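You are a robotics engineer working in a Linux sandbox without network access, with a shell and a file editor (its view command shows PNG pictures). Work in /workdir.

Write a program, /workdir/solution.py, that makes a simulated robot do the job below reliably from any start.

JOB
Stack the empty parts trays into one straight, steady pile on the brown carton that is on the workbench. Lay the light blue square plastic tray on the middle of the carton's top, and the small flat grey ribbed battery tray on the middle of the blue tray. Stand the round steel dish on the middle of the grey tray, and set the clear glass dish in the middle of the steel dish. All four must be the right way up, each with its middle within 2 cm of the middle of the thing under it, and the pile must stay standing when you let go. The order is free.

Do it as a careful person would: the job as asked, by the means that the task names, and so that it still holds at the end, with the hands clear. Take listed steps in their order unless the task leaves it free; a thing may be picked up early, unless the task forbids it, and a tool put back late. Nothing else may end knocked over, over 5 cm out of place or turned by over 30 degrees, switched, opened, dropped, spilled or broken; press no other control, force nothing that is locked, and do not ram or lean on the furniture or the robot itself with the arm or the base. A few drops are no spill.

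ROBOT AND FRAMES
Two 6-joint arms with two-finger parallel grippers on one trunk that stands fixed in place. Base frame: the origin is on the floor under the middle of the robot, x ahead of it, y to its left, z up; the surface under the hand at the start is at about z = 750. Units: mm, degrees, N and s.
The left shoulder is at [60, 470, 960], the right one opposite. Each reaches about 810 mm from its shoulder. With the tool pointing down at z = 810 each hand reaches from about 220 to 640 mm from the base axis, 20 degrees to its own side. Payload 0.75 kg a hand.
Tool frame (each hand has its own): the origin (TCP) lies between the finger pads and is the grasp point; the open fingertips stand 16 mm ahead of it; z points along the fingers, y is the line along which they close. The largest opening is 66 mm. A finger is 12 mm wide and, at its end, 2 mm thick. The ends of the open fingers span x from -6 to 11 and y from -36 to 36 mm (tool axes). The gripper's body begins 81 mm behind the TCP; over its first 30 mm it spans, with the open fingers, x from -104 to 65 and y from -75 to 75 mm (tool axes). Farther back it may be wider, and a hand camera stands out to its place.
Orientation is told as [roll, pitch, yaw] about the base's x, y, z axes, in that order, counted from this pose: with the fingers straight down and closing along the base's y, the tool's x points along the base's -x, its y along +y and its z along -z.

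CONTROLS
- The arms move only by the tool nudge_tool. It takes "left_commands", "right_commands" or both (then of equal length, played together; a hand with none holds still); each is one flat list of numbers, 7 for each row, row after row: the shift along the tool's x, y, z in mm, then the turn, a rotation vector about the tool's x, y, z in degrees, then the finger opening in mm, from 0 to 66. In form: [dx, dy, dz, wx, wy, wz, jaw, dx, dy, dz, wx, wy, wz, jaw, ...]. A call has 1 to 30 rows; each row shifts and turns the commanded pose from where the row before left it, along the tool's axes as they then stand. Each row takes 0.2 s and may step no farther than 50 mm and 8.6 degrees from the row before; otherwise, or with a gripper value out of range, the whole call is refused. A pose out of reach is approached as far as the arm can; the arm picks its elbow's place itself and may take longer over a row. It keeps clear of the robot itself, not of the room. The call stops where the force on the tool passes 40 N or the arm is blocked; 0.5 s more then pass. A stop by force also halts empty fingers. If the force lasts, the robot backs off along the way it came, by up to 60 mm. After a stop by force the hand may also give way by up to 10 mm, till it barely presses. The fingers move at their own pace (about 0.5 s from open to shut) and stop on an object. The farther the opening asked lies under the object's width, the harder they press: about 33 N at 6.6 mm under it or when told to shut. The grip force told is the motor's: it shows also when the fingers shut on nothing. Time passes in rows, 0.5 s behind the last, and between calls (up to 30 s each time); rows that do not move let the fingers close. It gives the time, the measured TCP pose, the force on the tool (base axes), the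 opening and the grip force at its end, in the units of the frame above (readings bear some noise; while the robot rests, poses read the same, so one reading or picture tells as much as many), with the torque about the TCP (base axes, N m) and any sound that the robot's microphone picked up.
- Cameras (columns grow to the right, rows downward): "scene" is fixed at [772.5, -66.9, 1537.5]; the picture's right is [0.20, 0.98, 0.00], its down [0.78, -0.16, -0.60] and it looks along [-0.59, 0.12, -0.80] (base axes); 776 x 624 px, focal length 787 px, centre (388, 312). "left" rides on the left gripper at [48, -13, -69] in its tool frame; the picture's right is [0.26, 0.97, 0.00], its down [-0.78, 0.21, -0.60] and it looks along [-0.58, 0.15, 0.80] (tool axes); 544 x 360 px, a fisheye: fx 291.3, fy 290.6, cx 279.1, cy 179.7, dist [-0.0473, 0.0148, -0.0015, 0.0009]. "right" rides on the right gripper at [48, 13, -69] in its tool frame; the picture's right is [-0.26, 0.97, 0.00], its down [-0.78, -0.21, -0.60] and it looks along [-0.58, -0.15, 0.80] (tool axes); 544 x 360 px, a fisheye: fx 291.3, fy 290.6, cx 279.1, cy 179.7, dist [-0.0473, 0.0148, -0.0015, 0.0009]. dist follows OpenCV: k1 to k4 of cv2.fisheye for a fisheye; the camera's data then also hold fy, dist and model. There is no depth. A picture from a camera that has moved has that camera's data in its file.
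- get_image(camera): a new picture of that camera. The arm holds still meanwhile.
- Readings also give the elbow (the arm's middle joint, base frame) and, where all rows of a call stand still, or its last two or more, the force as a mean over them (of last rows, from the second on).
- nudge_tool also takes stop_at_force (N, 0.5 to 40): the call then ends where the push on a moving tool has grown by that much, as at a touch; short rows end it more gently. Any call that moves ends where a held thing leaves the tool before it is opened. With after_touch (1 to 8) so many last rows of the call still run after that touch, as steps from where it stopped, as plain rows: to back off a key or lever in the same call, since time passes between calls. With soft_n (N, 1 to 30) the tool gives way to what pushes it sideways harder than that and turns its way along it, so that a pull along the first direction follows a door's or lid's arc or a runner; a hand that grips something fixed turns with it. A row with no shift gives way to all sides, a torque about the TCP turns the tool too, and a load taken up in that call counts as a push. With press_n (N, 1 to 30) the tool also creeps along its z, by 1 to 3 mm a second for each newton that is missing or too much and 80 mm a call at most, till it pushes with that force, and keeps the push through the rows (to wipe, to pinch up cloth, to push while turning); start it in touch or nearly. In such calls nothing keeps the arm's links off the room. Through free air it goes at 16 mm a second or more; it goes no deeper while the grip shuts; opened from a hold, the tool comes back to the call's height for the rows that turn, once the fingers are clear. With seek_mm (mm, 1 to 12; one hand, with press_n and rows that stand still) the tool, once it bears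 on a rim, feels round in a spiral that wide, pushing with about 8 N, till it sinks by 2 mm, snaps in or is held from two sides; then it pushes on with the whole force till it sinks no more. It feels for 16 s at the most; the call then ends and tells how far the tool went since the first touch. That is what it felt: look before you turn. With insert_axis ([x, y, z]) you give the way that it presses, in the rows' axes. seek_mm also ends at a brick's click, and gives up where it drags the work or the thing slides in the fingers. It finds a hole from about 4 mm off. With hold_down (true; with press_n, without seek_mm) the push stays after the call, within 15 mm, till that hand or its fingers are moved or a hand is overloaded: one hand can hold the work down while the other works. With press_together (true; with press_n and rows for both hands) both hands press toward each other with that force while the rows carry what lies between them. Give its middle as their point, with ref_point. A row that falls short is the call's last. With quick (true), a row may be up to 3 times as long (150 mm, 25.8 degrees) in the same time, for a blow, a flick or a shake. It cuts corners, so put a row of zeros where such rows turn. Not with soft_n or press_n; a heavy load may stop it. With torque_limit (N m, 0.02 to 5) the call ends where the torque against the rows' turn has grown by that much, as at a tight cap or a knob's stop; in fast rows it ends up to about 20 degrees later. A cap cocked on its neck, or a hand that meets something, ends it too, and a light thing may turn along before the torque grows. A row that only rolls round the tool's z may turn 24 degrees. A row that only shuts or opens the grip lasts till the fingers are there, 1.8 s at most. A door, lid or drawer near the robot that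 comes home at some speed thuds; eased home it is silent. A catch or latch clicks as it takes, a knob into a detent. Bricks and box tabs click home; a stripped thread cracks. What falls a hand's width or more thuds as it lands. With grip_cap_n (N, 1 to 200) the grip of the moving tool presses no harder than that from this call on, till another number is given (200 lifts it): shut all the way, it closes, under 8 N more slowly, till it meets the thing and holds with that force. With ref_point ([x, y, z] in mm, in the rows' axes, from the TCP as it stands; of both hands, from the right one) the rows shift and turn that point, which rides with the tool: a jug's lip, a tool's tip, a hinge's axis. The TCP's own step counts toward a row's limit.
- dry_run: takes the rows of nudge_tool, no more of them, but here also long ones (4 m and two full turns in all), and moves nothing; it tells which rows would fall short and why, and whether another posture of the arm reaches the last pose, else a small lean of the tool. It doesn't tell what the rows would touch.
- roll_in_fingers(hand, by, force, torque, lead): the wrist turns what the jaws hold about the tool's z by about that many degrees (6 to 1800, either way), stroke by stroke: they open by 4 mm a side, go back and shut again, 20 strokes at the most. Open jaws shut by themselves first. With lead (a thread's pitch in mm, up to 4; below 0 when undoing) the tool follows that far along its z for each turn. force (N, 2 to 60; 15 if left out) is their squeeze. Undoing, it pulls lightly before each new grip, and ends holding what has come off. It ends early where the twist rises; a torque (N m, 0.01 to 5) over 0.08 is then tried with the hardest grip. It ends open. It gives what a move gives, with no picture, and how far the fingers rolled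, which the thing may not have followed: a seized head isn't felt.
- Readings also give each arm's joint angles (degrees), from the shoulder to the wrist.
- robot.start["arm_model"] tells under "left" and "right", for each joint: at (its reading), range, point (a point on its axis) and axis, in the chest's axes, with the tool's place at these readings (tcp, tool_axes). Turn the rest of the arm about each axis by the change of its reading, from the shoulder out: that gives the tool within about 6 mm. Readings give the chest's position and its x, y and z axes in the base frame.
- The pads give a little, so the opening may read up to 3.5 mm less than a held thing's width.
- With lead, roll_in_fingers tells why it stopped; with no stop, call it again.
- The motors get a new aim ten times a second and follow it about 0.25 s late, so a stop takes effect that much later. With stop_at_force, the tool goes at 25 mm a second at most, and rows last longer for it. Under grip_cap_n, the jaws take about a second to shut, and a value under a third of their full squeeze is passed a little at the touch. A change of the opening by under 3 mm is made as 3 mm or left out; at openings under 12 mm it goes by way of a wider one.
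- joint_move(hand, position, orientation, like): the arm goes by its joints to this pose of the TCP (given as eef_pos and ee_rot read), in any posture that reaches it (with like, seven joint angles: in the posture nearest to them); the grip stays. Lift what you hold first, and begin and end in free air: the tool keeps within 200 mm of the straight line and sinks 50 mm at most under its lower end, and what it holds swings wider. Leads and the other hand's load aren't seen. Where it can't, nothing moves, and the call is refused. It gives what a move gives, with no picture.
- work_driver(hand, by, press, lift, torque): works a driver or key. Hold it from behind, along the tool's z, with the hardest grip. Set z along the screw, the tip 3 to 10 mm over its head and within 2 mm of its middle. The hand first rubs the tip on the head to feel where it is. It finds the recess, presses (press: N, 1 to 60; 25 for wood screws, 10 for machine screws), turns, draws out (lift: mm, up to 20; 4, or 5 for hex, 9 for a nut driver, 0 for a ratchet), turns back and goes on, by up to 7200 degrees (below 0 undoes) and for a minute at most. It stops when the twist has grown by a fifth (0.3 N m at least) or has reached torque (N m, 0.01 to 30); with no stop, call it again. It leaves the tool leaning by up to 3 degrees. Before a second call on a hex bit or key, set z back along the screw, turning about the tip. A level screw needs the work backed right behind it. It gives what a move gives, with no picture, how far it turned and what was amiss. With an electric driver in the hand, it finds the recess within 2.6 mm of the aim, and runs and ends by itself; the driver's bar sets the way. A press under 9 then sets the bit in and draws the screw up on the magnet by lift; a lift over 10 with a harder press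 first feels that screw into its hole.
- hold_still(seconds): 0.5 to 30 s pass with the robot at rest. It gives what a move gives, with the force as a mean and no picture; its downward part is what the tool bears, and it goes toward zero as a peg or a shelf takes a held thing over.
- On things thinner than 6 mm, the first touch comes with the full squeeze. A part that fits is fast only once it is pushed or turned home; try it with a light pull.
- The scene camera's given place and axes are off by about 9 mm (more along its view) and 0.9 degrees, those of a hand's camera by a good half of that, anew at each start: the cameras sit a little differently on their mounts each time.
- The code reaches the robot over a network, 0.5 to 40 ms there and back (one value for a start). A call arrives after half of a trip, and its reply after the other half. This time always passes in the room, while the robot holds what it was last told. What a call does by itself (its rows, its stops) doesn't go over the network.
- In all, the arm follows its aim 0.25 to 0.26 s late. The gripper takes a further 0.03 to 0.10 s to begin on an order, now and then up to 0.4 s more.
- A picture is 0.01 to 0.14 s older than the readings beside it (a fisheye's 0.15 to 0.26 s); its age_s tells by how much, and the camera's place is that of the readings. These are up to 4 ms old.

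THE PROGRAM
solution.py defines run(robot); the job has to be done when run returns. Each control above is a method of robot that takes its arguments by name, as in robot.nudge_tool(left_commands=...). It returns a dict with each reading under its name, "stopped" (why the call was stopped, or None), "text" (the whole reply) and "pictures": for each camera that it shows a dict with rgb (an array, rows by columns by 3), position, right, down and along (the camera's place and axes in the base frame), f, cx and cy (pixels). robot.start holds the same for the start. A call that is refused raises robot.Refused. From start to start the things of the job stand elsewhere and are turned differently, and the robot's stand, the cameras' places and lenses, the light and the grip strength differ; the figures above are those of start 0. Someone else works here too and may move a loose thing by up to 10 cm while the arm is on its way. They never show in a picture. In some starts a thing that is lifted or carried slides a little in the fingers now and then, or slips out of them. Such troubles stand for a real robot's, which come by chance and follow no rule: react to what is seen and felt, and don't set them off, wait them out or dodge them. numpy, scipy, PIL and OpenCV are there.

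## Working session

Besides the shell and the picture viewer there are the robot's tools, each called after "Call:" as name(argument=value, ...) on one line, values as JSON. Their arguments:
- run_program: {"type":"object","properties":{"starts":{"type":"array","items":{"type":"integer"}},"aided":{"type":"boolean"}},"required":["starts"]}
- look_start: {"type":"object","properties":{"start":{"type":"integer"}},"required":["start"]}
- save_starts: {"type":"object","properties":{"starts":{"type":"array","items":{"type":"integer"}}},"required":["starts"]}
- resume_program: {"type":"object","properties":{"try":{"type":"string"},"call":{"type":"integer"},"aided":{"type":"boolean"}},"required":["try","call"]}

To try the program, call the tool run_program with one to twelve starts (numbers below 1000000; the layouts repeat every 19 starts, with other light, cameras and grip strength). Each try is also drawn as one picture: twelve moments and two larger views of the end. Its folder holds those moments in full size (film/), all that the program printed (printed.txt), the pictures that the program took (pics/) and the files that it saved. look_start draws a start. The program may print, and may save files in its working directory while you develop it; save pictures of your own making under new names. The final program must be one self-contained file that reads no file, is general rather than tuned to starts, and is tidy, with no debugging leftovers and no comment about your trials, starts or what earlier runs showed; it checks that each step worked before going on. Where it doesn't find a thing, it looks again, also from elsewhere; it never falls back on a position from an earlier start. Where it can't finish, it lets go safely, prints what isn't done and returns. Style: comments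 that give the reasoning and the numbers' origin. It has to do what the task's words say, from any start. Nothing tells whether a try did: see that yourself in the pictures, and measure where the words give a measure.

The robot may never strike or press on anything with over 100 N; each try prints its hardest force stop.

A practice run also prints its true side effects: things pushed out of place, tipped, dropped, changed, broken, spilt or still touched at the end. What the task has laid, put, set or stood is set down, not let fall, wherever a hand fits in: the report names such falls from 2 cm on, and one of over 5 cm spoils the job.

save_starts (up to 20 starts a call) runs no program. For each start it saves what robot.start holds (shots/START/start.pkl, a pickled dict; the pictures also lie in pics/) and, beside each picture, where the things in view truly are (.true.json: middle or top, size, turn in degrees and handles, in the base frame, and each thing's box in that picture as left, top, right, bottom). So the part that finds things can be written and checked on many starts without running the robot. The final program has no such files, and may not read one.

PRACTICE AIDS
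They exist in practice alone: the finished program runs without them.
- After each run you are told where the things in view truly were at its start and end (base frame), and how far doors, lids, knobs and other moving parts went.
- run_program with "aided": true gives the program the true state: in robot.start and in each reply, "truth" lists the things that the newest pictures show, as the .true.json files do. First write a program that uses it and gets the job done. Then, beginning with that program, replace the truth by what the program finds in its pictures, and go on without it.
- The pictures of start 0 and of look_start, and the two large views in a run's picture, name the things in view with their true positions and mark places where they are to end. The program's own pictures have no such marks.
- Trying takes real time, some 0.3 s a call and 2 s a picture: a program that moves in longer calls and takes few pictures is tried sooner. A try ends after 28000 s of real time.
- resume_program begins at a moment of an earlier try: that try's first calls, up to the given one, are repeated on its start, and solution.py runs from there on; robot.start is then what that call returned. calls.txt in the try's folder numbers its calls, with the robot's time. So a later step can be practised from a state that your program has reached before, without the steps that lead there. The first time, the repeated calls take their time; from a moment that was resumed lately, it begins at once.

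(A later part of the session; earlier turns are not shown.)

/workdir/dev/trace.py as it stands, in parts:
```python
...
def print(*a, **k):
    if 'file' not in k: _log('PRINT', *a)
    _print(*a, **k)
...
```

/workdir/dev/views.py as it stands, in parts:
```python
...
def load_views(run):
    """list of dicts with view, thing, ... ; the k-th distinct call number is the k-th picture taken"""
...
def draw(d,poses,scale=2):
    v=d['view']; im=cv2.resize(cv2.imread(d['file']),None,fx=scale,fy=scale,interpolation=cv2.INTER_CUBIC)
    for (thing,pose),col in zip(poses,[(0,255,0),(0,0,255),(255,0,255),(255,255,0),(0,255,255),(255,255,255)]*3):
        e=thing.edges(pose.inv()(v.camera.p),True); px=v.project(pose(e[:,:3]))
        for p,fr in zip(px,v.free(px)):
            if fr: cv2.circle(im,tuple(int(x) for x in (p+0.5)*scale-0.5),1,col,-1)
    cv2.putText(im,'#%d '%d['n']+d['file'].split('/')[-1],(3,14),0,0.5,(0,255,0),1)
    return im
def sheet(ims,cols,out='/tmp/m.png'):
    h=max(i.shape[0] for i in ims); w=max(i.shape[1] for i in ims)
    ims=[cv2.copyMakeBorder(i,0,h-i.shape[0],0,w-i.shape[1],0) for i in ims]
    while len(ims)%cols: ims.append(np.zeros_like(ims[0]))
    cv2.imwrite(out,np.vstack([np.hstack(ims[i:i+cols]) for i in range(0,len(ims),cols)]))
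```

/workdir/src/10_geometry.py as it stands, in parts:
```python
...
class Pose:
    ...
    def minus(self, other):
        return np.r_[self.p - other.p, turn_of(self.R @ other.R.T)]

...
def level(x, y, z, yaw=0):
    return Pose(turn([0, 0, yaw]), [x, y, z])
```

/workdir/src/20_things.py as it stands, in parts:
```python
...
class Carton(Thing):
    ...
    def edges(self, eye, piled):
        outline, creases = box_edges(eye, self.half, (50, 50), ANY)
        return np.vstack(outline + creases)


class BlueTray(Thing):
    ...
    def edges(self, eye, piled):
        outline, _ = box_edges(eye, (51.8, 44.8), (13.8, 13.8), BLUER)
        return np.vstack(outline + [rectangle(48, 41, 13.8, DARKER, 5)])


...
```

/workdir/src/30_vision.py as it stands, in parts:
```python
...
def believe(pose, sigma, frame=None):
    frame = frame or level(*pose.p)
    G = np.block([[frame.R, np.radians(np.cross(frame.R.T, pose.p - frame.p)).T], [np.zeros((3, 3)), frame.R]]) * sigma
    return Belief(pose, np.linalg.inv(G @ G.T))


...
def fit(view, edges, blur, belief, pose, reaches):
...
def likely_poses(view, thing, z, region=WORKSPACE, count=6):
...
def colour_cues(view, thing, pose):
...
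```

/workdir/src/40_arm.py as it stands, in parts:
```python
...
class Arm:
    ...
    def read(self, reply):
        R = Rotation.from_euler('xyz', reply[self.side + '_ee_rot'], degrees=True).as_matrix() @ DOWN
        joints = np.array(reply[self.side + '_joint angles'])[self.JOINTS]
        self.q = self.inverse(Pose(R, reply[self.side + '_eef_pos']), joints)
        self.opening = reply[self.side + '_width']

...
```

```bash
cd /workdir && cat src/40_arm.py src/50_plan.py
```

```text
MOUNT = {side: Pose(Rotation.from_matrix(np.transpose([[0.256 * s, 0.967, 0], [-0.775, 0.205 * s, -0.598],
                                                       [-0.578, 0.153 * s, 0.802]])).as_matrix(),
                    [47.5, -12.7 * s, -69.3])
         for side, s in (('left', 1), ('right', -1))}
TIP_NEAR, TIP_FAR, TIP_BACK = (8.5, 0, 15.3), (-1.4, 0, 15.3), (8.5, 1.7, 15.3)
BACK_EDGE, FAR_EDGE = (14.3, 14.8, -14), (-15.4, 3.9, -24)
FINGER_WEDGE = [TIP_NEAR, TIP_FAR, TIP_BACK, BACK_EDGE, FAR_EDGE, (18, 25, -34), (16, 2, -34), (-28, 6, -60)]
FINGER_ROOT = [(x, y, z) for x, z in ((22, -31), (29, -40), (28, -56), (0, -60)) for y in (1, 14, 27)]
HAND_BODY = ([(x, y, -81) for x in (-35, 35) for y in (-75, -40, 0, 40, 75)]
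             + [(x, y, -81) for x in (-104, 65) for y in (-30, 30)] + [(48, 0, -60), (40, 0, -140)])
REACH = 578


def on_finger(points, opening, side):
    return (np.array(points, float) + [0, opening / 2, 0]) * [1, side, 1]


class Arm:
    JOINTS = [0, 1, 3, 4, 5, 6]
    LAG = np.array([[-0.2, -1.8, -0.4, 0.05, -0.35, -0.3], [0.1, 0.65, 0.5, 0.35, 0.2, 0.1]])

    def __init__(self, robot, side):
        self.robot, self.side = robot, side
        self.sign = 1 if side == 'left' else -1
        model = robot.start['arm_model'][side]
        chest = Pose(np.transpose(robot.start['chest axes']), robot.start['chest position'])
        self.home = np.array(model['at'])[self.JOINTS]
        self.points = chest(np.array(model['point'])[self.JOINTS])
        self.axes = np.array(model['axis'])[self.JOINTS] @ chest.R.T
        self.axes /= np.linalg.norm(self.axes, axis=1, keepdims=True)
        self.home_tool = chest @ Pose(Rotation.from_matrix(np.transpose(model['tool_axes'])).as_matrix(), model['tcp'])
        self.shoulder = self.points[1]
        self.links = np.linalg.norm(np.diff([*self.points[[1, 2, 4]], self.home_tool.p], axis=0), axis=1)
        self.lag = self.LAG.copy()
        self.bias = np.zeros(6)
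        J = self.forward(self.home)[1]
        self.bias_cov = np.linalg.inv(np.diag(1 / np.array([1.5, 1.5, 1.5, 3, 2, 3.5]) ** 2) + J[:3].T @ J[:3] / 6 ** 2)
        self.read(robot.start)
        self.command = self.forward(self.q)[0]
        self.jaw = 66
        self.mount = self.find_mount(robot.start['pictures'][side])
        self.wood = np.zeros(3)
        self.wood = self.view(robot.start['pictures'][side]).bench_tint()

    def forward(self, q):
        so_far, points, axes = Pose(np.eye(3), np.zeros(3)), [], []
        for point, axis, angle in zip(self.points, self.axes, q - self.home):
            points.append(so_far(point))
            axes.append(so_far.R @ axis)
            R = turn(axis * angle)
            so_far = so_far @ Pose(R, point - R @ point)
        tool = so_far @ self.home_tool
        return tool, np.hstack([np.radians(np.cross(axes, tool.p - points)), axes]).T

    def inverse(self, pose, q):
        for _ in range(40):
            tool, J = self.forward(q)
            error = pose.minus(tool)
            if np.abs(error).max() < 0.01:
                break
            step = np.linalg.solve(J.T @ J + 0.01 * np.eye(6), J.T @ error)
            q = q + step * min(1, 15 / np.abs(step).max())
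        return q

    def wrist(self, tool):
        """The wrist's centre as seen from the shoulder."""
        return tool.p - self.links[2] * tool.R[:, 2] - self.shoulder

    def azimuth(self, point):
        return np.degrees(np.arctan2(*(point - self.shoulder)[1::-1]))

    def posture(self, tool):
        """Distance from shoulder to wrist, and the forearm's roll, the wrist's bend and the hand's spin."""
        wrist = self.wrist(tool)
        distance = np.linalg.norm(wrist)
        upper, fore, _ = self.links
        droop = np.arccos(np.clip((fore ** 2 + distance ** 2 - upper ** 2) / (2 * fore * distance), -1, 1))
        forearm = Rotation.from_euler('ZY', [np.arctan2(wrist[1], wrist[0]), droop - np.arcsin(wrist[2] / distance)])
        hand = Rotation.from_matrix(tool.R[:, ::-1] * [1, 1, -1])
        return (distance, *(forearm.inv() * hand).as_euler('XYX', degrees=True))

    def within_reach(self, tool):
        wrist = self.wrist(tool)
        return tool.moved(wrist * min(0, (REACH + 10) / np.linalg.norm(wrist) - 1))

    def read(self, reply):
        R = Rotation.from_euler('xyz', reply[self.side + '_ee_rot'], degrees=True).as_matrix() @ DOWN
        joints = np.array(reply[self.side + '_joint angles'])[self.JOINTS]
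        self.q = self.inverse(Pose(R, reply[self.side + '_eef_pos']), joints)
        self.opening = reply[self.side + '_width']

    @property
    def tool(self):
        return self.forward(self.q + self.bias)[0]

    def send(self, pose, jaw=None, speed=120, rest=1):
        self.jaw = self.jaw if jaw is None else jaw
        shift, spin = pose.p - self.command.p, turn_of(self.command.R.T @ pose.R)
        n = int(max(1, np.ceil(np.linalg.norm(shift) / (0.2 * speed)), np.ceil(np.linalg.norm(spin) / 6)))
        rows = [[*(self.command.R @ turn(spin * i / n)).T @ shift / n, *spin / n, self.jaw] for i in range(n)]
        rows += [[0] * 6 + [self.jaw]] * rest
        for i in range(0, len(rows), 30):
            flat = [float(v) for row in rows[i:i + 30] for v in row]
            reply = self.robot.nudge_tool(**{self.side + '_commands': flat})
            self.read(reply)
            if reply['stopped']:
                self.command = self.forward(self.q)[0]
                raise Trouble(f"the {self.side} arm was stopped: {reply['stopped']}")
        self.command = pose

    def move(self, pose, jaw=None, speed=120, within=None, touching=False):
        pose = self.within_reach(pose)
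        goal = self.inverse(pose, self.q + self.bias) - self.bias
        aim, joints, way = self.inverse(self.command, self.q), np.arange(6), np.full(6, -1)
        for _ in range(5 if within else 1):
            start, error, before = self.q, goal - self.q, way
            way = (error > 0).astype(int)
            fresh = np.where(way == before, aim + error, goal + self.lag[way, joints])
            aim = np.where(np.abs(error) > [0.04, 0.05, 0.08, 0.15, 0.15, 0.3], fresh, aim)
            self.send(self.forward(aim)[0], jaw, speed)
            if not touching:
                lag = np.clip(aim - self.q, self.LAG[way, joints] - 0.9, self.LAG[way, joints] + 0.9)
                self.lag[way, joints] += 0.5 * (lag - self.lag[way, joints]) * (np.abs(self.q - start) > 0.8)
                aim = self.q + np.clip(aim - self.q, self.LAG[0] - 1.3, self.LAG[1] + 1.3)
                self.command = self.forward(aim)[0]
            if within and np.linalg.norm(self.tool.p - pose.p) < within:
                break

    def set_jaw(self, jaw):
        self.send(self.command, jaw, rest=4)

    def relax(self):
        """Takes the spring load out of the joints by commanding the very pose that they have."""
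        self.send(self.forward(self.q)[0], speed=40)

    def view(self, picture):
        tool = self.tool
        fingers = [tool(on_finger(part, self.opening, s)) for part in (FINGER_WEDGE, FINGER_ROOT) for s in (1, -1)]
        return View(picture, tool @ self.mount, self.wood).without(*fingers)

    def look(self):
        picture = self.robot.get_image(camera=self.side)['pictures'][self.side]
        self.q = self.inverse(camera_of(picture) @ MOUNT[self.side].inv(), self.q)
        return self.view(picture)

    def find_mount(self, picture):
        lines = (TIP_BACK, BACK_EDGE), (TIP_NEAR, TIP_FAR), (TIP_FAR, FAR_EDGE)
        edges = np.vstack([segment(*on_finger(line, self.opening, s), step=1.5) for line in lines for s in (1, -1)])
        view, belief = View(picture, MOUNT[self.side]), believe(level(0, 0, 0), (6, 6, 6, 0.4, 0.4, 0.4))
        fits = [fit(view, lambda eye: edges, 0.3, belief, level(*start), (24, 12, 6, 3, 2))
                for start in itertools.product((-6, 6), repeat=3)]
        return max(fits, key=lambda f: f.score).pose.inv() @ MOUNT[self.side]

    def learn_level(self, view, found, z, yaw=None):
        tool, J = self.forward(self.q + self.bias)
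        n = 3 if yaw is None else 4
        H = np.vstack([J[2] + np.radians(np.cross(J[3:].T, found.pose.p - tool.p))[:, 2], J[3:]])[:n]
        error = level(*found.pose.p[:2], z, found.pose.yaw if yaw is None else yaw).minus(found.pose)[2:2 + n]
        cov = self.bias_cov + 0.15 ** 2 * np.eye(6)
        noise = (np.linalg.inv(found.weight)[2:, 2:] + np.diag([1.5, 0.5, 0.5, 1.5]) ** 2)[:n, :n]
        noise *= max(1, error @ np.linalg.solve(H @ cov @ H.T + noise, error) / 12)
        gain = cov @ H.T @ np.linalg.inv(H @ cov @ H.T + noise)
        self.bias = self.bias + gain @ error
        self.bias_cov = cov - gain @ H @ cov
        view.camera = self.tool @ self.mount
        pose = self.tool @ tool.inv() @ found.pose
        return level(*pose.p[:2], z, pose.yaw)


LEANS = (5, 14, 22, 29, 35, 41, 47)
PLATFORM_FRONT, PLATFORM_TOP = 185, 850

Plan = namedtuple('Plan', 'cost arm grasp way_out goal')
NO_PLAN = Plan(np.inf, None, None, None, None)


def grasp_pose(thing, arm, lean, wall):
    """The tool's pose in the thing's frame, and the direction along the wall in which the fingers come and go."""
    grip, side = thing.grip, level(0, 0, 0, wall)
    roll = turn([arm.sign * grip.slope, 0, 0])
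    R = roll @ turn([0, -lean, 0]) @ DOWN
    p = [-grip.back, -arm.sign * grip.walls[wall], 0] - R @ [3.5, 0, 15.3 - grip.depth / 2]
    p[2] = grip.tip - min((R @ TIP_NEAR)[2], (R @ TIP_FAR)[2])
    return side @ Pose(R, p), side.R @ roll[:, 2]


def wrist_is_free(roll, bend, spin):
    return abs(roll) < 100 and bend > 18 and abs(spin) < 150


def strain(arm, tool):
    distance, roll, bend, spin = arm.posture(tool)
    if distance > REACH or not wrist_is_free(roll, bend, spin):
        return np.inf
    return (max(0, distance - 500) / 55) ** 2 + (max(0, 40 - bend) / 15) ** 2 + (roll / 80) ** 2 + (spin / 110) ** 2


def crowding(tool, opening, obstacles):
    points = tool(np.vstack([HAND_BODY, *(on_finger(FINGER_WEDGE + FINGER_ROOT, opening, s) for s in (1, -1))]))
    gaps = [np.maximum(points[:, 0] - PLATFORM_FRONT, points[:, 2] - PLATFORM_TOP), points[:len(HAND_BODY), 2] - BENCH - 10]
    gap = np.concatenate(gaps + [thing.gap(pose, points) for thing, pose in obstacles]).min()
    return np.inf if gap < 3 else (max(0, 25 - gap) / 10) ** 2


def grasp_cost(arm, thing, pose, grasp, where):
    cost = strain(arm, pose @ grasp)
    if cost == np.inf:
        return cost
    beside = [(other, at) for other, at in where.items() if other is not thing and at.beside(pose) > 40]
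    return (cost + strain(arm, (pose @ grasp).raised(50))) / 2 + crowding(pose @ grasp, thing.grip.opening, beside)


def easy_way(arm, first, last):
    """Whether the straight way between two tool poses keeps the wrist bent and its joints in range."""
    height = max(first.p[2], last.p[2]) + 40
    first, last = (tool.raised(height - tool.p[2]) for tool in (first, last))
    return all(wrist_is_free(*arm.posture(first.moved(part * last.minus(first)))[1:]) for part in (0.2, 0.4, 0.6, 0.8))


def best_plan(arms, thing, start, goals, where):
    """The cheapest way to take the thing from start to one of the goals, given as (pose, extra cost)."""
    plans = []
    for (arm, handicap), lean in itertools.product(arms.items(), LEANS):
        picks = [(grasp_cost(arm, thing, start, grasp, where), grasp, way_out)
                 for grasp, way_out in (grasp_pose(thing, arm, lean, wall) for wall in thing.grip.walls)]
        plans += [Plan(cost + grasp_cost(arm, thing, goal, grasp, where) + extra + handicap + (lean / 28) ** 2,
                       arm, grasp, way_out, goal)
                  for cost, grasp, way_out in sorted(picks, key=lambda pick: pick[0])[:3] if cost < np.inf
                  for goal, extra in goals]
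    for plan in sorted(plans, key=lambda plan: plan.cost):
        if plan.cost < np.inf and easy_way(plan.arm, start @ plan.grasp, plan.goal @ plan.grasp):
            return plan
    return NO_PLAN


def seats(thing, under):
    """The poses in which the thing sits on the middle of the one under it, which has the pose given."""
    yaws = (under.yaw + 90, under.yaw - 90) if thing is GREY else under.yaw + np.arange(0, 360, 15)
    return [level(*under.p[:2], under.p[2] + thing.under.seat, yaw) for yaw in yaws]


def look_pose(arm, point, distance):
    for lean in (10, 20, 30, 40):
        R = turn([0, 0, arm.azimuth(point)]) @ turn([0, -lean, 0]) @ DOWN
        tool = Pose(R, point - R @ (arm.mount.p + distance * np.array([-0.37, 0.1 * arm.sign, 0.92])))
        if np.linalg.norm(arm.wrist(tool)) < REACH - 15:
            break
    return tool
```

```bash
cd /workdir && cat src/60_job.py
```

```text
TRIES = 8
PINCH = level(3.5, 0, 12)


class Hold:
    def __init__(self, arm, thing, taken, way_out):
        self.arm, self.thing, self.way_out = arm, thing, way_out
        self.taken = self.pose = taken
        self.score = 0.7


class Job:
    def __init__(self, robot):
        self.robot = robot
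        self.arms = [Arm(robot, side) for side in ('left', 'right')]
        self.either = dict.fromkeys(self.arms, 0)
        self.where = {}
        self.pile = [CARTON]
        self.handled = set()
        self.lost = set(ORDER)
        self.just_placed = None
        self.mirages = []
        self.scene_shift = None
        self.held = None
        self.tries = dict.fromkeys(ORDER, 0)

    # Moving about.

    def skyline(self):
        return max([BENCH + 54] + [pose.p[2] + thing.height for thing, pose in self.where.items()
                                   if not (self.held and thing is self.held.thing)])

    def travel(self, arm, pose, jaw=None):
        hang = arm.tool.p[2] - self.held.thing.body(arm.tool @ self.held.pose)[:, 2].min() if self.held else 20
        height = max(self.skyline() + hang + 30, min(arm.tool.p[2], pose.p[2]))
        speed = 110 if self.held else 200
        if arm.tool.beside(pose) > 25 or np.abs(pose.minus(arm.tool)[3:]).max() > 15:
            if arm.tool.p[2] < height - 5:
                arm.move(arm.tool.raised(height - arm.tool.p[2]), speed=80, within=8)
            if pose.p[2] < height - 5:
                arm.move(pose.raised(height - pose.p[2]), jaw, speed)
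                speed = 80
        arm.move(pose, jaw, speed)

    def park(self, arm):
        pose = Pose(DOWN, [310, 400 * arm.sign, 960])
        if arm.tool.beside(pose) > 30:
            self.travel(arm, pose, 66)

    def look_at(self, arm, point, distance):
        self.park(next(other for other in self.arms if other is not arm))
        self.travel(arm, look_pose(arm, np.array(point, float), distance), 66)
        return arm.look()

    # Finding things.

    def scene(self):
        picture = self.robot.get_image(camera='scene')['pictures']['scene']
        view = View(picture, camera_of(picture).moved(self.scene_shift if self.scene_shift is not None else (0, 0, 0)))
        view.wood = view.bench_tint()
        return view

    def sightings(self, view, thing):
        """(fit, height of its support) for everything in the picture that may be this thing, best first."""
        places = [(BENCH, WORKSPACE, False)]
        if thing is BLUE:
            places.append((BENCH + REEL.height, WORKSPACE, False))
        if thing in self.handled:
            for layer in self.pile:
                at = self.where[layer].p
                places.append((at[2] + layer.seat, at[:2] + np.outer([-1, 1], [layer.radius] * 2), layer is not CARTON))
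        load = [self.where[CARTON].inv() @ self.where[layer] for layer in self.pile[1:] if thing is CARTON]
        bodies = [layer.body(pose) for layer, pose in zip(self.pile[1:], load)]
        found, last = [], self.where.get(thing)
        for z, region, piled in places:
            guesses = list(likely_poses(view, thing, z, region))
            if last and abs(last.p[2] - z) < 4:
                guesses += [last, *around(last, 8)]
            if load:
                guesses += [pose @ load[0].inv() for pose in likely_poses(view, BLUE, z + CARTON.height)]
            found += [(f, z) for f in search(view, thing, guesses, piled, bodies)]
        return sorted(found, key=lambda sighting: -quality(sighting[0]))

    def note(self, thing, pose):
        before = self.where.get(thing, pose)
        pose = level(*pose.p, before.yaw + (0 if thing.round else wrap(pose.yaw - before.yaw, 180)))
        if thing is CARTON:
            for layer in self.pile[1:]:
                self.where[layer] = pose @ before.inv() @ self.where[layer]
        if thing is BLUE and thing not in self.handled and pose.p[2] > BENCH + 30:
            self.where[REEL] = level(*pose.p[:2], BENCH)
        self.where[thing] = pose

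    def survey(self, view, things):
        """Notes roughly where these things are, and returns those that the picture does not show."""
        missing = []
        for thing in things:
            found = [(f, z) for f, z in self.sightings(view, thing)
                     if not any(t is thing and f.pose.beside(at) < 25 for t, at in self.mirages)]
            if found:
                self.note(thing, level(*found[0][0].pose.p[:2], found[0][1], found[0][0].pose.yaw))
            else:
                missing.append(thing)
        return missing

    def find(self, things):
        for arm in self.arms:
            self.park(arm)
        things = self.survey(self.scene(), things)
        left, right = self.arms
        for arm, x, y in ((left, 330, 160), (right, 330, -160), (left, 380, 340), (right, 380, -340),
                          (left, 480, 80), (right, 480, -80), (left, 300, 0), (right, 300, 0)):
            if things:
                things = self.survey(self.look_at(arm, (x, y, BENCH), 320), things)
        self.lost = set(things)
        self.mirages = [(thing, at) for thing, at in self.mirages if thing not in self.lost]

    def inspect(self, arm, thing):
        """Measures the thing with the hand's camera from close by, and returns that view."""
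        for _ in range(3):
            before = self.where[thing]
            top = before.p + [0, 0, thing.height]
            view = self.look_at(arm, top, 150 + 1.25 * thing.radius)
            found = self.sightings(view, thing)
            if not found:
                self.mirages.append((thing, before))
                self.lost.add(thing)
                raise Trouble(f'the {thing} is not where it was last seen')
            found, z = found[0]
            turned = wrap(before.yaw - found.pose.yaw, 180)
            untouched = not thing.round and abs(turned) < 10 and found.pose.beside(before) < 45
            pose = (level(*found.pose.p[:2], z) if thing is GLASS
                    else arm.learn_level(view, found, z, found.pose.yaw + turned if untouched else None))
            self.note(thing, pose)
            if self.scene_shift is None and pose.beside(before) < 50:
                self.scene_shift = np.r_[(pose.p - before.p)[:2], 0]
                for other in set(self.where) - {thing} - self.handled:
                    self.where[other] = self.where[other].moved(self.scene_shift)
            if pose.beside(before) < 45:
                return view
        raise Trouble(f'the {thing} is seen at a different place each time')

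    def inspect_pile(self, arm):
        """Measures every layer that shows, and takes the top one off the list unless it sits well."""
        view = self.inspect(arm, CARTON)
        for i, layer in enumerate(self.pile[1:], 1):
            rest = view.without(*(upper.body(self.where[upper]) for upper in self.pile[i + 1:]))
            pose, tilt = self.where[layer], 4 if layer is GLASS else 1
            found = track(rest, layer, believe(pose, (4, 4, 2, tilt, tilt, 3)), True, around(pose, 6))
            if layer is self.just_placed:
                self.just_placed = None
                self.judge(layer, found)
            elif found.score > 0.6 and found.seen > 0.35 and layer is not GREY:
                self.where[layer] = level(*found.pose.p[:2], self.where[layer].p[2], found.pose.yaw)

    def judge(self, thing, found):
        under = self.where[thing.under]
        z = under.p[2] + thing.under.seat
        slack = 1 if self.tries[thing] < 3 else 1.6
        off, high, tilt = found.pose.beside(under), found.pose.p[2] - z, found.pose.tilt
        if found.score > 0.5 and off < 10 * slack and abs(high) < 5 * slack and tilt < (8 if thing is GLASS else 4) * slack:
            self.where[thing] = level(*found.pose.p[:2], z, found.pose.yaw)
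            return
        self.pile.pop()
        raise Trouble(f'the {thing} does not sit well on the {thing.under}')

    # Planning.

    def seat_goals(self, thing):
        goals = seats(thing, self.where[thing.under])
        if thing is not BLUE or GREY not in self.where:
            return [(goal, 0) for goal in goals]
        onward = [best_plan(self.either, GREY, self.where[GREY], [(seat, 0) for seat in seats(GREY, goal)], self.where).cost
                  for goal in goals[:12]]
        return [(goal, min(cost, 9) + 1.5 * (i % 6 > 0)) for i, (goal, cost) in enumerate(zip(goals, 2 * onward))]

    def free_spots(self, thing, near):
        view = self.scene()
        spots = [np.array([x, y, BENCH]) for x in range(250, 560, 20) for y in range(-400, 401, 20)]
        taken = []
        for spot in sorted(spots, key=lambda spot: np.linalg.norm(spot[:2] - near)):
            if (all(np.linalg.norm(spot - other) > 50 for other in taken)
                    and all(other.gap(at.raised(BENCH - at.p[2]), [spot])[0] > thing.radius + 25
                            for other, at in self.where.items() if other is not thing)
                    and is_bare(view, spot, thing.radius + 15)):
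                taken.append(spot)
                yield spot

    def plan(self, thing, arms):
        """Straight to the pile where that is comfortable, else first to a free spot from which it is."""
        start, goals = self.where[thing], self.seat_goals(thing)
        direct = best_plan(arms, thing, start, goals, self.where)
        if direct.cost - min(extra for _, extra in goals) < 6.5:
            return direct
        stops = []
        for spot in itertools.islice(self.free_spots(thing, (330, 0)), 4):
            for yaw in range(0, 180, 180 if thing.round else 30):
                onward = best_plan(self.either, thing, level(*spot, yaw), goals, self.where).cost
                if onward < direct.cost - 2:
                    stops += [(level(*spot, yaw + more), onward) for more in range(0, 360, 30 if thing.round else 180)]
        relay = best_plan(arms, thing, start, stops, self.where)
        return relay if relay.cost < direct.cost + 2 else direct

    # Handling.

    def pick(self, plan, thing):
        arm, grip = plan.arm, thing.grip
        piled = self.where[thing].p[2] > BENCH + 52

        def above(gap):
            pose = self.where[thing]
            return (pose @ plan.grasp).moved(pose.R @ plan.way_out * (grip.depth + gap))

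        self.travel(arm, above(18), grip.opening)
        for gap in (18, 5, 5, 5):
            if gap < 18:
                arm.move(above(gap), speed=40, within=1.5)
            view, pose = arm.look(), self.where[thing]
            tilt = 0.5 if thing is GLASS else 1.5
            found = track(view, thing, believe(pose, (7, 7, 3, tilt, tilt, 3)), piled, around(pose, 8))
            if found.score < thing.sure or spread(found) > 3 or found.pose.beside(pose) > 22:
                raise Trouble(f'the {thing} is no longer under the hand')
            if pose.tilt > 1:
                self.where[thing] = found.pose
            else:
                self.where[thing] = (level(*found.pose.p[:2], pose.p[2], pose.yaw) if thing is GLASS
                                     else arm.learn_level(view, found, pose.p[2]))
            if gap == 5 and arm.tool.beside(above(gap)) < 3:
                break
        goal = above(-grip.depth - 1.5)
        arm.move(goal, speed=30, touching=True)
        if arm.tool.p[2] > goal.p[2] + 4 + grip.depth / 3:
            raise Trouble(f'the fingers did not get down beside the wall of the {thing}')
        arm.set_jaw(grip.shut)
        self.handled.add(thing)
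        taken = plan.grasp.inv()
        taken.p[2] = (arm.tool.inv() @ self.where[thing]).p[2]
        self.held = Hold(arm, thing, taken, plan.grasp.R.T @ plan.way_out)
        if not grip.width[0] < arm.opening < grip.width[1] and thing is not STEEL:
            self.let_go()
            raise Trouble(f'the fingers shut to {arm.opening:.1f} mm, which is not the {thing}')
        arm.move(arm.tool.raised(22), speed=40, within=8)
        self.check_hold()

    def check_hold(self):
        """Measures how the thing sits in the fingers now, and returns the view."""
        held = self.held
        for least in (held.score - 0.15, 0.55, 0.45):
            view, tool = held.arm.look(), held.arm.tool
            pinch, taken = tool @ PINCH, tool @ held.taken
            firm = track(view, held.thing, believe(taken, (2.5, 0.7, 1.5, 2, 1.5, 1), pinch), True)
            slides = [pinch @ level(0, 0, 0).moved((x, 0, z, 0, angle, 0)) @ PINCH.inv() @ held.taken
                      for x, z, angle in itertools.product((-6, 0, 6), (0, 5), (-12, 0, 12))]
            slid = track(view, held.thing, believe(taken, (5, 1, 4, 4, 6, 2), pinch), True,
                         slides if firm.score < held.score - 0.08 else [firm.pose])
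            found = slid if slid.score > firm.score + 0.06 else firm
            if found.score > least:
                held.pose, held.score = tool.inv() @ found.pose, max(found.score, 0.7)
                held.taken = held.pose if found is slid else held.taken
                return view
            held.arm.set_jaw(held.thing.grip.shut)
        raise Trouble(f'the {held.thing} is not seen in the fingers')

    def over(self, goal, height):
        """The tool's pose that has the held thing level at that height over its goal."""
        return goal.raised(height) @ self.held.pose.inv()

    def choose_goal(self, goals):
        arm, thing = self.held.arm, self.held.thing
        cost, goal = min(((grasp_cost(arm, thing, goal, self.held.pose.inv(), self.where) + extra, goal)
                          for goal, extra in goals if easy_way(arm, arm.tool, self.over(goal, 0))),
                         key=lambda option: option[0], default=(np.inf, None))
        if cost == np.inf:
            raise Trouble(f'the {thing} cannot be set down there as it is held')
        return goal

    def sight_pile(self, view, shift):
        """Refines the belief about how the pile must be shifted; None if it is not seen about there."""
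        arm, thing = self.held.arm, self.held.thing
        for mark in {BLUE: [CARTON], GLASS: [BLUE, STEEL]}.get(thing, [BLUE, CARTON]):
            if mark is CARTON and thing is not BLUE and spread(shift) < 2:
                break
            covers = [layer.body(shift.pose @ self.where[layer]) for layer in self.pile[self.pile.index(mark) + 1:]]
            covers += [] if mark is STEEL else [thing.body(arm.tool @ self.held.pose)]
            before = shift.pose @ self.where[mark]
            weight = np.linalg.inv(np.linalg.inv(shift.weight) + np.diag([1.2, 1.2, 1, 0.3, 0.3, 0.5]) ** 2)
            found = track(view.without(*covers), mark, Belief(before, weight), True, around(before, 7))
            if found.seen > 0.08:
                if found.score < mark.sure:
                    return None
                after = level(*found.pose.p[:2], before.p[2], found.pose.yaw)
                shift = Belief(after @ self.where[mark].inv(), found.weight)
        return shift

    def line_up(self, goal, doubt):
        """Brings the held thing to just over its seat; returns the corrected goal, or None if the pile has gone."""
        arm, thing = self.held.arm, self.held.thing
        rim = thing.under.height - thing.under.seat
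        shift = believe(level(0, 0, 0), (doubt, doubt, 2, 1, 1, 2))
        self.travel(arm, self.over(goal, rim + 35))
        for gap in (35, 16, 6, 6, 6, 6):
            if gap < 35:
                arm.move(self.over(shift.pose @ goal, rim + gap), speed=40, within=1.5 if gap == 6 else None)
            shift = self.sight_pile(self.check_hold(), shift)
            if shift is None or (shift.pose @ goal).beside(goal) > 8 + 2 * doubt or (gap == 6 and spread(shift) > 4.5):
                return None
            error = (arm.tool @ self.held.pose).minus(shift.pose @ goal)
            if gap == 6 and np.hypot(*error[:2]) < (2 if rim else 3) and np.abs(error[3:]).max() < 3:
                break
        for layer in self.pile:
            self.where[layer] = shift.pose @ self.where[layer]
        return shift.pose @ goal

    def lower(self, goal):
        """Lowers the held thing till it stands; returns how far above the goal it has come to rest."""
        arm = self.held.arm
        for depth in (3, 6, 9):
            aim = self.over(goal, -depth)
            arm.move(aim, speed=30, touching=True)
            if arm.tool.p[2] > aim.p[2] + 2.5:
                break
        self.check_hold()
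        return (arm.tool @ self.held.pose).p[2] - goal.p[2]

    def let_go(self):
        arm, thing, way_out = self.held.arm, self.held.thing, self.held.way_out
        pose = arm.tool @ self.held.pose
        self.where[thing], self.held = level(*pose.p, pose.yaw), None
        arm.relax()
        arm.set_jaw(thing.grip.opening - 4)
        arm.move(arm.tool.moved(arm.tool.R @ way_out * (thing.grip.depth + 20)), speed=40)

    def stack(self, goal):
        arm, thing = self.held.arm, self.held.thing
        came_from, doubt = arm.tool, 5
        for _ in range(3):
            lined_up = self.line_up(goal, doubt)
            if lined_up is None:
                self.travel(arm, came_from.raised(self.skyline() + 70 - came_from.p[2]))
                before = self.where[CARTON]
                if self.survey(self.scene(), [CARTON]):
                    raise Trouble('the pile is not seen')
                if self.where[CARTON].beside(before) < 10:
                    self.note(CARTON, before)
                    doubt = 3
                else:
                    goal, doubt = self.choose_goal(self.seat_goals(thing)), 7
            elif self.lower(lined_up) < (4 if thing is GREY else 6.5):
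                self.let_go()
                self.where[thing].p[2] = lined_up.p[2]
                self.pile.append(thing)
                self.just_placed = thing
                return
            else:
                goal = lined_up
        raise Trouble(f'the {thing} does not go down onto its seat')

    def put_on_bench(self, goal):
        arm = self.held.arm
        self.travel(arm, self.over(goal, 20))
        self.check_hold()
        self.lower(goal)
        self.let_go()

    def add(self, thing):
        if self.lost & {CARTON, thing}:
            self.find([t for t in ORDER if t in self.lost])
            if self.lost & {CARTON, thing}:
                raise Trouble(f'the {CARTON if CARTON in self.lost else thing} is nowhere to be seen')
        arm = self.plan(thing, self.either).arm or self.arms[int(self.where[thing].p[1] < 0)]
        for loyalty in (1.5, np.inf):
            self.inspect_pile(arm)
            self.inspect(arm, thing)
            plan = self.plan(thing, {other: 0 if other is arm else loyalty for other in self.arms})
            if plan.arm is None:
                raise Trouble(f'neither arm can take the {thing} to the pile')
            if plan.arm is arm:
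                break
            arm = plan.arm
        self.pick(plan, thing)
        if plan.goal.p[2] == BENCH:
            self.put_on_bench(plan.goal)
        else:
            self.stack(plan.goal)
            self.inspect_pile(arm)

    def recover(self):
        if self.held:
            arm, thing = self.held.arm, self.held.thing
            if arm.opening < thing.grip.width[0]:
                self.held = None
                self.lost.add(thing)
            else:
                spots = itertools.islice(self.free_spots(thing, self.where[thing].p[:2]), 6)
                self.put_on_bench(self.choose_goal([(level(*spot, yaw), 0) for spot in spots for yaw in range(0, 360, 30)]))

    def run(self):
        while len(self.pile) < len(ORDER):
            thing = ORDER[len(self.pile)]
            self.tries[thing] += 1
            if self.tries[thing] > TRIES:
                break
            try:
                self.recover()
                self.add(thing)
            except Trouble as trouble:
                print(f'Trouble: {trouble}.')
        for arm in self.arms:
            self.park(arm)
        for thing in ORDER[len(self.pile):]:
            print(f'Not done: the {thing} is not on the {thing.under}.')


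def run(robot):
    Job(robot).run()
```

```bash
cd /workdir && cat dev/trace.py dev/views.py dev/sum.py dev/ed.py dev/lg.sh dev/show.py dev/build.sh; dev/lg.sh 013_start4 0 12
```

```text
# ---- development trace ----
import pickle, time, traceback
np.set_printoptions(precision=1, suppress=True, linewidth=200)
_LOG = open('log.txt', 'w'); _S = {'truth': None, 't': 0, 'n': 0, 'k': -1, 'job': None, 'views': []}
_NAME = {BLUE: 'board holder', GREY: 'battery tray', STEEL: 'steel parts dish', GLASS: 'glass dish', CARTON: 'sensor board carton'}
def _log(*a): print('%5.0f #%d' % (_S['t'], _S['n']), *a, file=_LOG, flush=True)
def _true(thing):
    for t in _S['truth'] or []:
        if t['name'] == _NAME.get(thing): return t
def _vs(thing, pose):
    t = _true(thing)
    if not t: return 'at %s y%.0f t%.1f' % (pose.p, pose.yaw, pose.tilt)
    return 'err %s yaw %.0f tilt %.1f/%d' % (pose([0, 0, thing.height / 2]) - t['centre'], 0 if thing.round else wrap(pose.yaw - t['yaw'], 180), pose.tilt, t['tilt'])
class _Spy:
    def __init__(s, r): s.r = r; s.start = r.start; s.Refused = r.Refused
    def __getattr__(s, k):
        f = getattr(s.r, k)
        def g(**kw):
            o = f(**kw); _S['n'] += 1; _S['k'] += k == 'get_image'
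            _S['truth'] = o.get('truth', _S['truth']); _S['t'] = o.get('t', _S['t'])
            if k == 'nudge_tool':
                _S['reply'] = o
                if o['stopped']: _log('STOPPED', o['stopped'])
                side = 'left' if 'left_commands' in kw else 'right'
                if np.linalg.norm(o[side + '_ft_force']) > 33: _log('   force', o[side + '_ft_force'])
            return o
        return g
def _wrap(cls, name, before=None, after=None):
    f = getattr(cls, name)
    def g(self, *a, **k):
        if before: before(self, *a, **k)
        o = f(self, *a, **k)
        if after: after(self, o, *a, **k)
        return o
    setattr(cls, name, g)
_track = track
def track(view, thing, belief, piled=False, starts=()):
    o = _track(view, thing, belief, piled, starts); expected = belief.pose
    job = _S['job']; role = 'hold' if job.held and job.held.thing is thing else 'track'
    _log('  ', role + ('*' if len(starts) > 9 else '+' if role == 'hold' and starts else ''), thing, '%.2f %.2f s%.0f' % (o.score, o.seen, o.surprise), o.pose.minus(expected), _vs(thing, o.pose), 'sp%.1f' % np.sqrt(np.linalg.eigvalsh(np.linalg.inv(o.weight)[:2, :2]).max()))
    _S['views'].append((_S['n'], thing.name, (view.camera.R, view.camera.p), (expected.R, expected.p), (o.pose.R, o.pose.p), np.packbits(view.hidden), (piled, view.wood, role), belief.weight, _true(thing), _S['k']))
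    return o
def _sight(self, o, view, thing):
    _log('   sight', thing, ' | '.join('%.2f %.2f z%d %s' % (f.score, f.seen, z, _vs(thing, f.pose)) for f, z in o[:1] + [x for x in o if x[0].pose.beside(o[0][0].pose) > 8][:1]))
    _S['views'].append((_S['n'], thing.name, (view.camera.R, view.camera.p), None, None, np.packbits(view.hidden), view.wood, None, _true(thing), _S['k']))
_wrap(Job, 'sightings', after=_sight)
def _plan(self, p, thing, *a):
    if p.arm is None: return _log('PLAN', thing, 'NONE')
    a, b = p.arm.posture(self.where[thing] @ p.grasp), p.arm.posture(p.goal @ p.grasp)
    _log('PLAN', thing, p.arm.side, '%.1f' % p.cost, 'lean %.0f' % np.degrees(np.arctan2(abs(p.grasp.R[2, 0]), abs(p.grasp.R[2, 2]))), np.round(a), np.round(b), 'goal', p.goal.p, '%.0f' % p.goal.yaw)
_wrap(Job, 'plan', after=_plan)
for _n in ('pick', 'line_up', 'lower', 'let_go', 'inspect_pile', 'find', 'put_on_bench'):
    _wrap(Job, _n, before=(lambda n: lambda self, *a: _log(n))(_n))
def _state(self, o, *a):
    out = []
    for th in self.pile:
        t = _true(th)
        if t: out.append('%s %s t%d' % (th.name[:5], np.array(t['centre']) - [0, 0, th.height / 2], t['tilt']))
    _log('PILE', *out)
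_wrap(Job, 'inspect_pile', after=_state)
_wrap(Arm, 'set_jaw', after=lambda self, o, jaw: _log('   jaw', jaw, self.opening, _S['reply'][self.side + '_finger_force'], 'bias', self.bias))
def _moved(self, o, pose, jaw=None, speed=120, within=None, touching=False):
    e = self.tool.minus(pose)
    if touching or (within and np.linalg.norm(e[:3]) > 2) or np.linalg.norm(e[:3]) > 9: _log('   move', 'touch' if touching else '', e)
_wrap(Arm, 'move', after=_moved)
_print = print
def print(*a, **k):
    if 'file' not in k: _log('PRINT', *a)
    _print(*a, **k)
def run(robot):
    t0 = time.process_time()
    try: _S['job'] = Job(_Spy(robot)); _S['job'].run()
    except Exception: _log(traceback.format_exc()); raise
    finally: _log('cpu %.0f' % (time.process_time() - t0)); pickle.dump((_S['views'], {k: {a: b for a, b in v.items() if a != 'rgb'} for k, v in robot.start['pictures'].items()}), open('views.pkl', 'wb'))
exec(open('/workdir/dev/lib.py').read())
def load_views(run):
    """list of dicts with view, thing, ... ; the k-th distinct call number is the k-th picture taken"""
    recs,intr=pickle.load(open(f'/workdir/runs/{run}/views.pkl','rb'))
    files=[f for f in sorted(glob.glob(f'/workdir/runs/{run}/pics/*.png'),key=lambda f:int(f.split('/')[-1].split('_')[0])) if '/000_' not in f]
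    cams=[np.array(json.load(open(f[:-3]+'json'))['position']) for f in files]
    out=[];k=-1;last=None
    for r in recs:
        n,name,cam=r[:3]
        if len(r)>9: k=r[9]
        elif n!=last:
            k+=1
            while np.linalg.norm(cams[k]-cam[1])>45: k+=1
        last=n
        f=files[k]; side=f.split('_')[-1][:-4]
        pic=dict(intr[side]); pic['rgb']=cv2.imread(f)[...,::-1]
        v=View(pic,Pose(*cam)); v.hidden=np.unpackbits(r[5])[:v.hidden.size].reshape(v.hidden.shape).copy()
        d=dict(n=n,thing=next(t for t in ORDER if t.name==name),view=v,file=f,side=side,truth=r[8])
        if r[3] is None: d['kind']='sight'; v.wood=r[6]
        else: d.update(kind='track',expected=Pose(*r[3]),fit=Pose(*r[4]),piled=r[6][0],role=r[6][2],belief=Belief(Pose(*r[3]),r[7])); v.wood=r[6][1]
        out.append(d)
    return out
def draw(d,poses,scale=2):
    v=d['view']; im=cv2.resize(cv2.imread(d['file']),None,fx=scale,fy=scale,interpolation=cv2.INTER_CUBIC)
    for (thing,pose),col in zip(poses,[(0,255,0),(0,0,255),(255,0,255),(255,255,0),(0,255,255),(255,255,255)]*3):
        e=thing.edges(pose.inv()(v.camera.p),True); px=v.project(pose(e[:,:3]))
        for p,fr in zip(px,v.free(px)):
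            if fr: cv2.circle(im,tuple(int(x) for x in (p+0.5)*scale-0.5),1,col,-1)
    cv2.putText(im,'#%d '%d['n']+d['file'].split('/')[-1],(3,14),0,0.5,(0,255,0),1)
    return im
def sheet(ims,cols,out='/tmp/m.png'):
    h=max(i.shape[0] for i in ims); w=max(i.shape[1] for i in ims)
    ims=[cv2.copyMakeBorder(i,0,h-i.shape[0],0,w-i.shape[1],0) for i in ims]
    while len(ims)%cols: ims.append(np.zeros_like(ims[0]))
    cv2.imwrite(out,np.vstack([np.hstack(ims[i:i+cols]) for i in range(0,len(ims),cols)]))
"""compact summary of runs: python3 dev/sum.py 012 [-v]"""
import sys,glob,re,numpy as np
def vec(s): return np.array([float(x) for x in s.split()])
for d in sorted(glob.glob(f'/workdir/runs/{sys.argv[1]}*'),key=lambda d:int(d.split('start')[-1])):
    L=open(d+'/log.txt').read().split('\n'); print('==',d.split('/')[-1],[l for l in L if l.strip()][-1].strip())
    hold=None;rel=None;n=0;plan='';sc={};pile=''
    for l in L:
        t=l.split(None,2)
        if len(t)<3 or not t[1].startswith('#'):
            if l.strip(): print('   ',l[:200])
            continue
        c,b=t[1],t[2]
        m=re.match(r'(hold[*+]?|track|sight) (carton|\w+ \w+) ([\d.]+) ([\d.]+).*?(?:err|at) \[(.*?)\](?: yaw (\S+) tilt (\S+))?',b)
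        if b.startswith('PLAN'): plan=' '.join(b.split()[1:2]+b.split()[3:7])+(' RELAY' if ' 750. ]' in b or '750.]' in b else '')
        elif b=='pick': n=0;sc={};pick=None
        elif m:
            e=vec(m[5]); sc.setdefault(m[1][:4]+m[2][:2],[]).append(float(m[3]))
            if m[1]=='hold': hold=(e,m[7],c,float(m[3]))
            elif m[1].startswith('hold'):
                if float(m[3])>hold[3]+0.06: print('   ',c,'slid from %.2f'%hold[3],re.sub(' +',' ',b)[:110]); hold=(e,m[7],c)
            elif m[1]=='track' and hold and hold[2]==c: rel=(hold[0]-e)[:2];n+=1; tilt=hold[1]; hold=(*hold[:2],None)
        elif b=='lower' and rel is not None: print('  ',c,plan,'| looks',n,'rel',rel.round(1),'tilt',tilt,'|',' '.join('%s %.2f'%(k,min(v)) for k,v in sc.items())); rel=None
        elif b.startswith(('PRINT','STOPPED','force','put_on')): print('   ',c,b[:150])
        elif b.startswith('PILE'): pile=b
    P=re.findall(r'(\w+) +\[(.*?)\] t(\d+)',pile); p=[vec(x[1]) for x in P]
    print('   END',' '.join('%s %.0f z%.1f t%s'%(P[i][0],np.linalg.norm((p[i]-p[i-1])[:2]),p[i][2],P[i][2]) for i in range(1,len(P))))
def sub(f,a,b,n=1):
    s=open(f).read(); assert a in s,(f,a); open(f,'w').write(s.replace(a,b,n))
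def between(f,a,b,new):
    s=open(f).read(); i=s.index(a); j=s.index(b,i); open(f,'w').write(s[:i]+new+s[j:])
T='src/20_things.py';V='src/30_vision.py';A='src/40_arm.py';P='src/50_plan.py';J='src/60_job.py';TR='dev/trace.py'
#!/bin/sh
# lg.sh run from to
awk -v a=$2 -v b=$3 '$2 ~ /^#/ {n=substr($2,2)+0; if(n>=a&&n<=b){$1="";print}}' /workdir/runs/$1/log.txt | sed 's/  */ /g; s/\[ /[/g; s/ tray//; s/ dish//; s/yaw 0 //' | cut -c1-135
exec(open('/workdir/dev/views.py').read())
run,cols,scale=sys.argv[1],int(sys.argv[2]),float(sys.argv[3])
V=load_views(run); ims=[]
for n in map(int,sys.argv[4:]):
    D=[d for d in V if d['n']==n]; best={}
    for d in D:
        if d['kind']=='track': best.setdefault(d['thing'],d['fit'])
        elif d['truth']:
            t=d['truth']; z=t['foot_top_z'][0]; F=list(search(d['view'],d['thing'],likely_poses(d['view'],d['thing'],z),True))
            if F: best.setdefault(d['thing'],max(F,key=quality).pose)
    ims.append(draw(D[0],list(best.items()),scale))
sheet(ims,cols)
#!/bin/sh
cd /workdir; if [ "$1" = final ]; then cat src/*.py > solution.py; else cat src/*.py dev/trace.py > solution.py; fi; python3 -m py_compile solution.py && wc -l solution.py
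 #0 find
 #3 sight carton 0.88 1.00 z750 err [5.9 -1.3 -5. ] yaw -1 tilt 0.9/0
 #3 sight blue 0.74 1.00 z790 err [6.9 -2.3 -10.6] yaw -1 tilt 2.4/0
 #3 sight grey 0.77 1.00 z750 err [0.9 -3. -9.3] yaw -1 tilt 3.6/0 | 0.53 1.00 z750 err [5.7 24.8 -0.7] yaw -0 tilt 4.8/0
 #3 sight steel 0.86 1.00 z750 err [1.1 2.2 -3.9] tilt 0.7/0
 #3 sight glass 0.86 1.00 z750 err [9. 1.3 -4.4] tilt 0.1/0
 #3 PLAN blue left 3.1 lean 5 [366. 3. 41. -25.] [427. -5. 50. 57.] goal [376.3 128.5 800. ] -103
 #3 inspect_pile
 #5 sight carton
 #5 PRINT Trouble: the carton is not where it was last seen.
 #5 find
 #7 sight carton 0.88 1.00 z750 err [6. -1.3 -5. ] yaw -1 tilt 1.0/0
 #9 sight carton 0.56 1.00 z750 err [4.9 20.1 -8.8] yaw -5 tilt 1.3/0
 #12 sight carton 0.77 0.42 z750 err [26.5 -1.7 8.1] yaw -6 tilt 3.6/0
```

```bash
cd /workdir && cat dev/lib.py; cat > dev/t4.py <<'EOF'
exec(open('/workdir/dev/views.py').read())
np.set_printoptions(precision=1,suppress=True,linewidth=200)
V=load_views('013_start4')
d=[d for d in V if d['n']==5][0]; v=d['view']; t=d['truth']; print(t, v.wood)
T=level(*t['centre'][:2],750,t['yaw'])
G=list(likely_poses(v,CARTON,750))
poses=[]
for g in G:
    belief=believe(g,(10,10,7,3,3,5)); p=g
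    for r in ((8,5),(3,2)):
        f=fit(v,lambda e:CARTON.edges(e,False),0.5,belief,p,r); p=f.pose
    print(g.p,'%.0f'%g.yaw,'->',p.minus(T),'%.2f %.2f'%(f.score,f.seen),colour_cues(v,CARTON,p)); poses.append((CARTON,p))
sheet([draw(d,[(CARTON,T),(CARTON,G[0]),poses[0]],2)],1)
EOF
python3 dev/t4.py
```

```text
import glob,pickle,json,time,sys
exec(''.join(open(f).read() for f in sorted(glob.glob('/workdir/src/*.py'))))
np.set_printoptions(precision=2,suppress=True,linewidth=200)
NAME={BLUE:'board holder',GREY:'battery tray',STEEL:'steel parts dish',GLASS:'glass dish',CARTON:'sensor board carton',REEL:'wire reel'}
class Rb:
    def __init__(s,n): s.start=pickle.load(open(f'/workdir/shots/{n}/start.pkl','rb'))
def truth(n):
    T={t['name']:t for c in('left','right','scene') for t in json.load(open(f'/workdir/shots/{n}/pics/000_{c}.true.json'))['things']}
    return {k:level(*T[v]['centre'][:2],T[v]['foot_top_z'][0],T[v]['yaw']) for k,v in NAME.items() if v in T}
{'name': 'sensor board carton', 'centre': [370.0, 130.0, 775.0], 'size': [110.0, 150.0, 50.0], 'yaw': -102.0, 'tilt': 0, 'foot_top_z': [750.0, 800.0]} [ 5.4 -0.3  0. ]
[669.  10. 750.] 70 -> [ 295.6 -117.8   -2.7    4.2    1.5  171.4] 0.52 1.00 (np.float32(0.30114555), np.float32(-0.045778036), np.float32(-0.061793327))
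[645.  -5. 750.] 165 -> [ 258.1 -128.1    8.4   -0.4    1.2  -92.7] 0.46 1.00 (np.float32(0.31013203), np.float32(-0.04154086), np.float32(0.038919926))
[642.  19. 750.] 75 -> [ 270.  -110.5   -2.9    3.5    2.4  174.5] 0.43 1.00 (np.float32(0.25517273), np.float32(-0.04019475), np.float32(-0.12247276))
[684.  -2. 750.] 55 -> [ 319.8 -132.4   -2.2    1.5   -4.2  156.8] 0.44 1.00 (np.float32(0.322474), np.float32(-0.045260668), np.float32(-0.065416336))
[666.  -5. 750.] 65 -> [ 285.8 -136.4    0.9    2.4   -2.5  169.5] 0.48 1.00 (np.float32(0.30957556), np.float32(-0.04152274), np.float32(-0.04881096))
[684. -17. 750.] 65 -> [ 318.3 -150.6   -0.4    1.9   -1.3  169.1] 0.50 1.00 (np.float32(0.32321596), np.float32(-0.04317212), np.float32(0.04364729))
```

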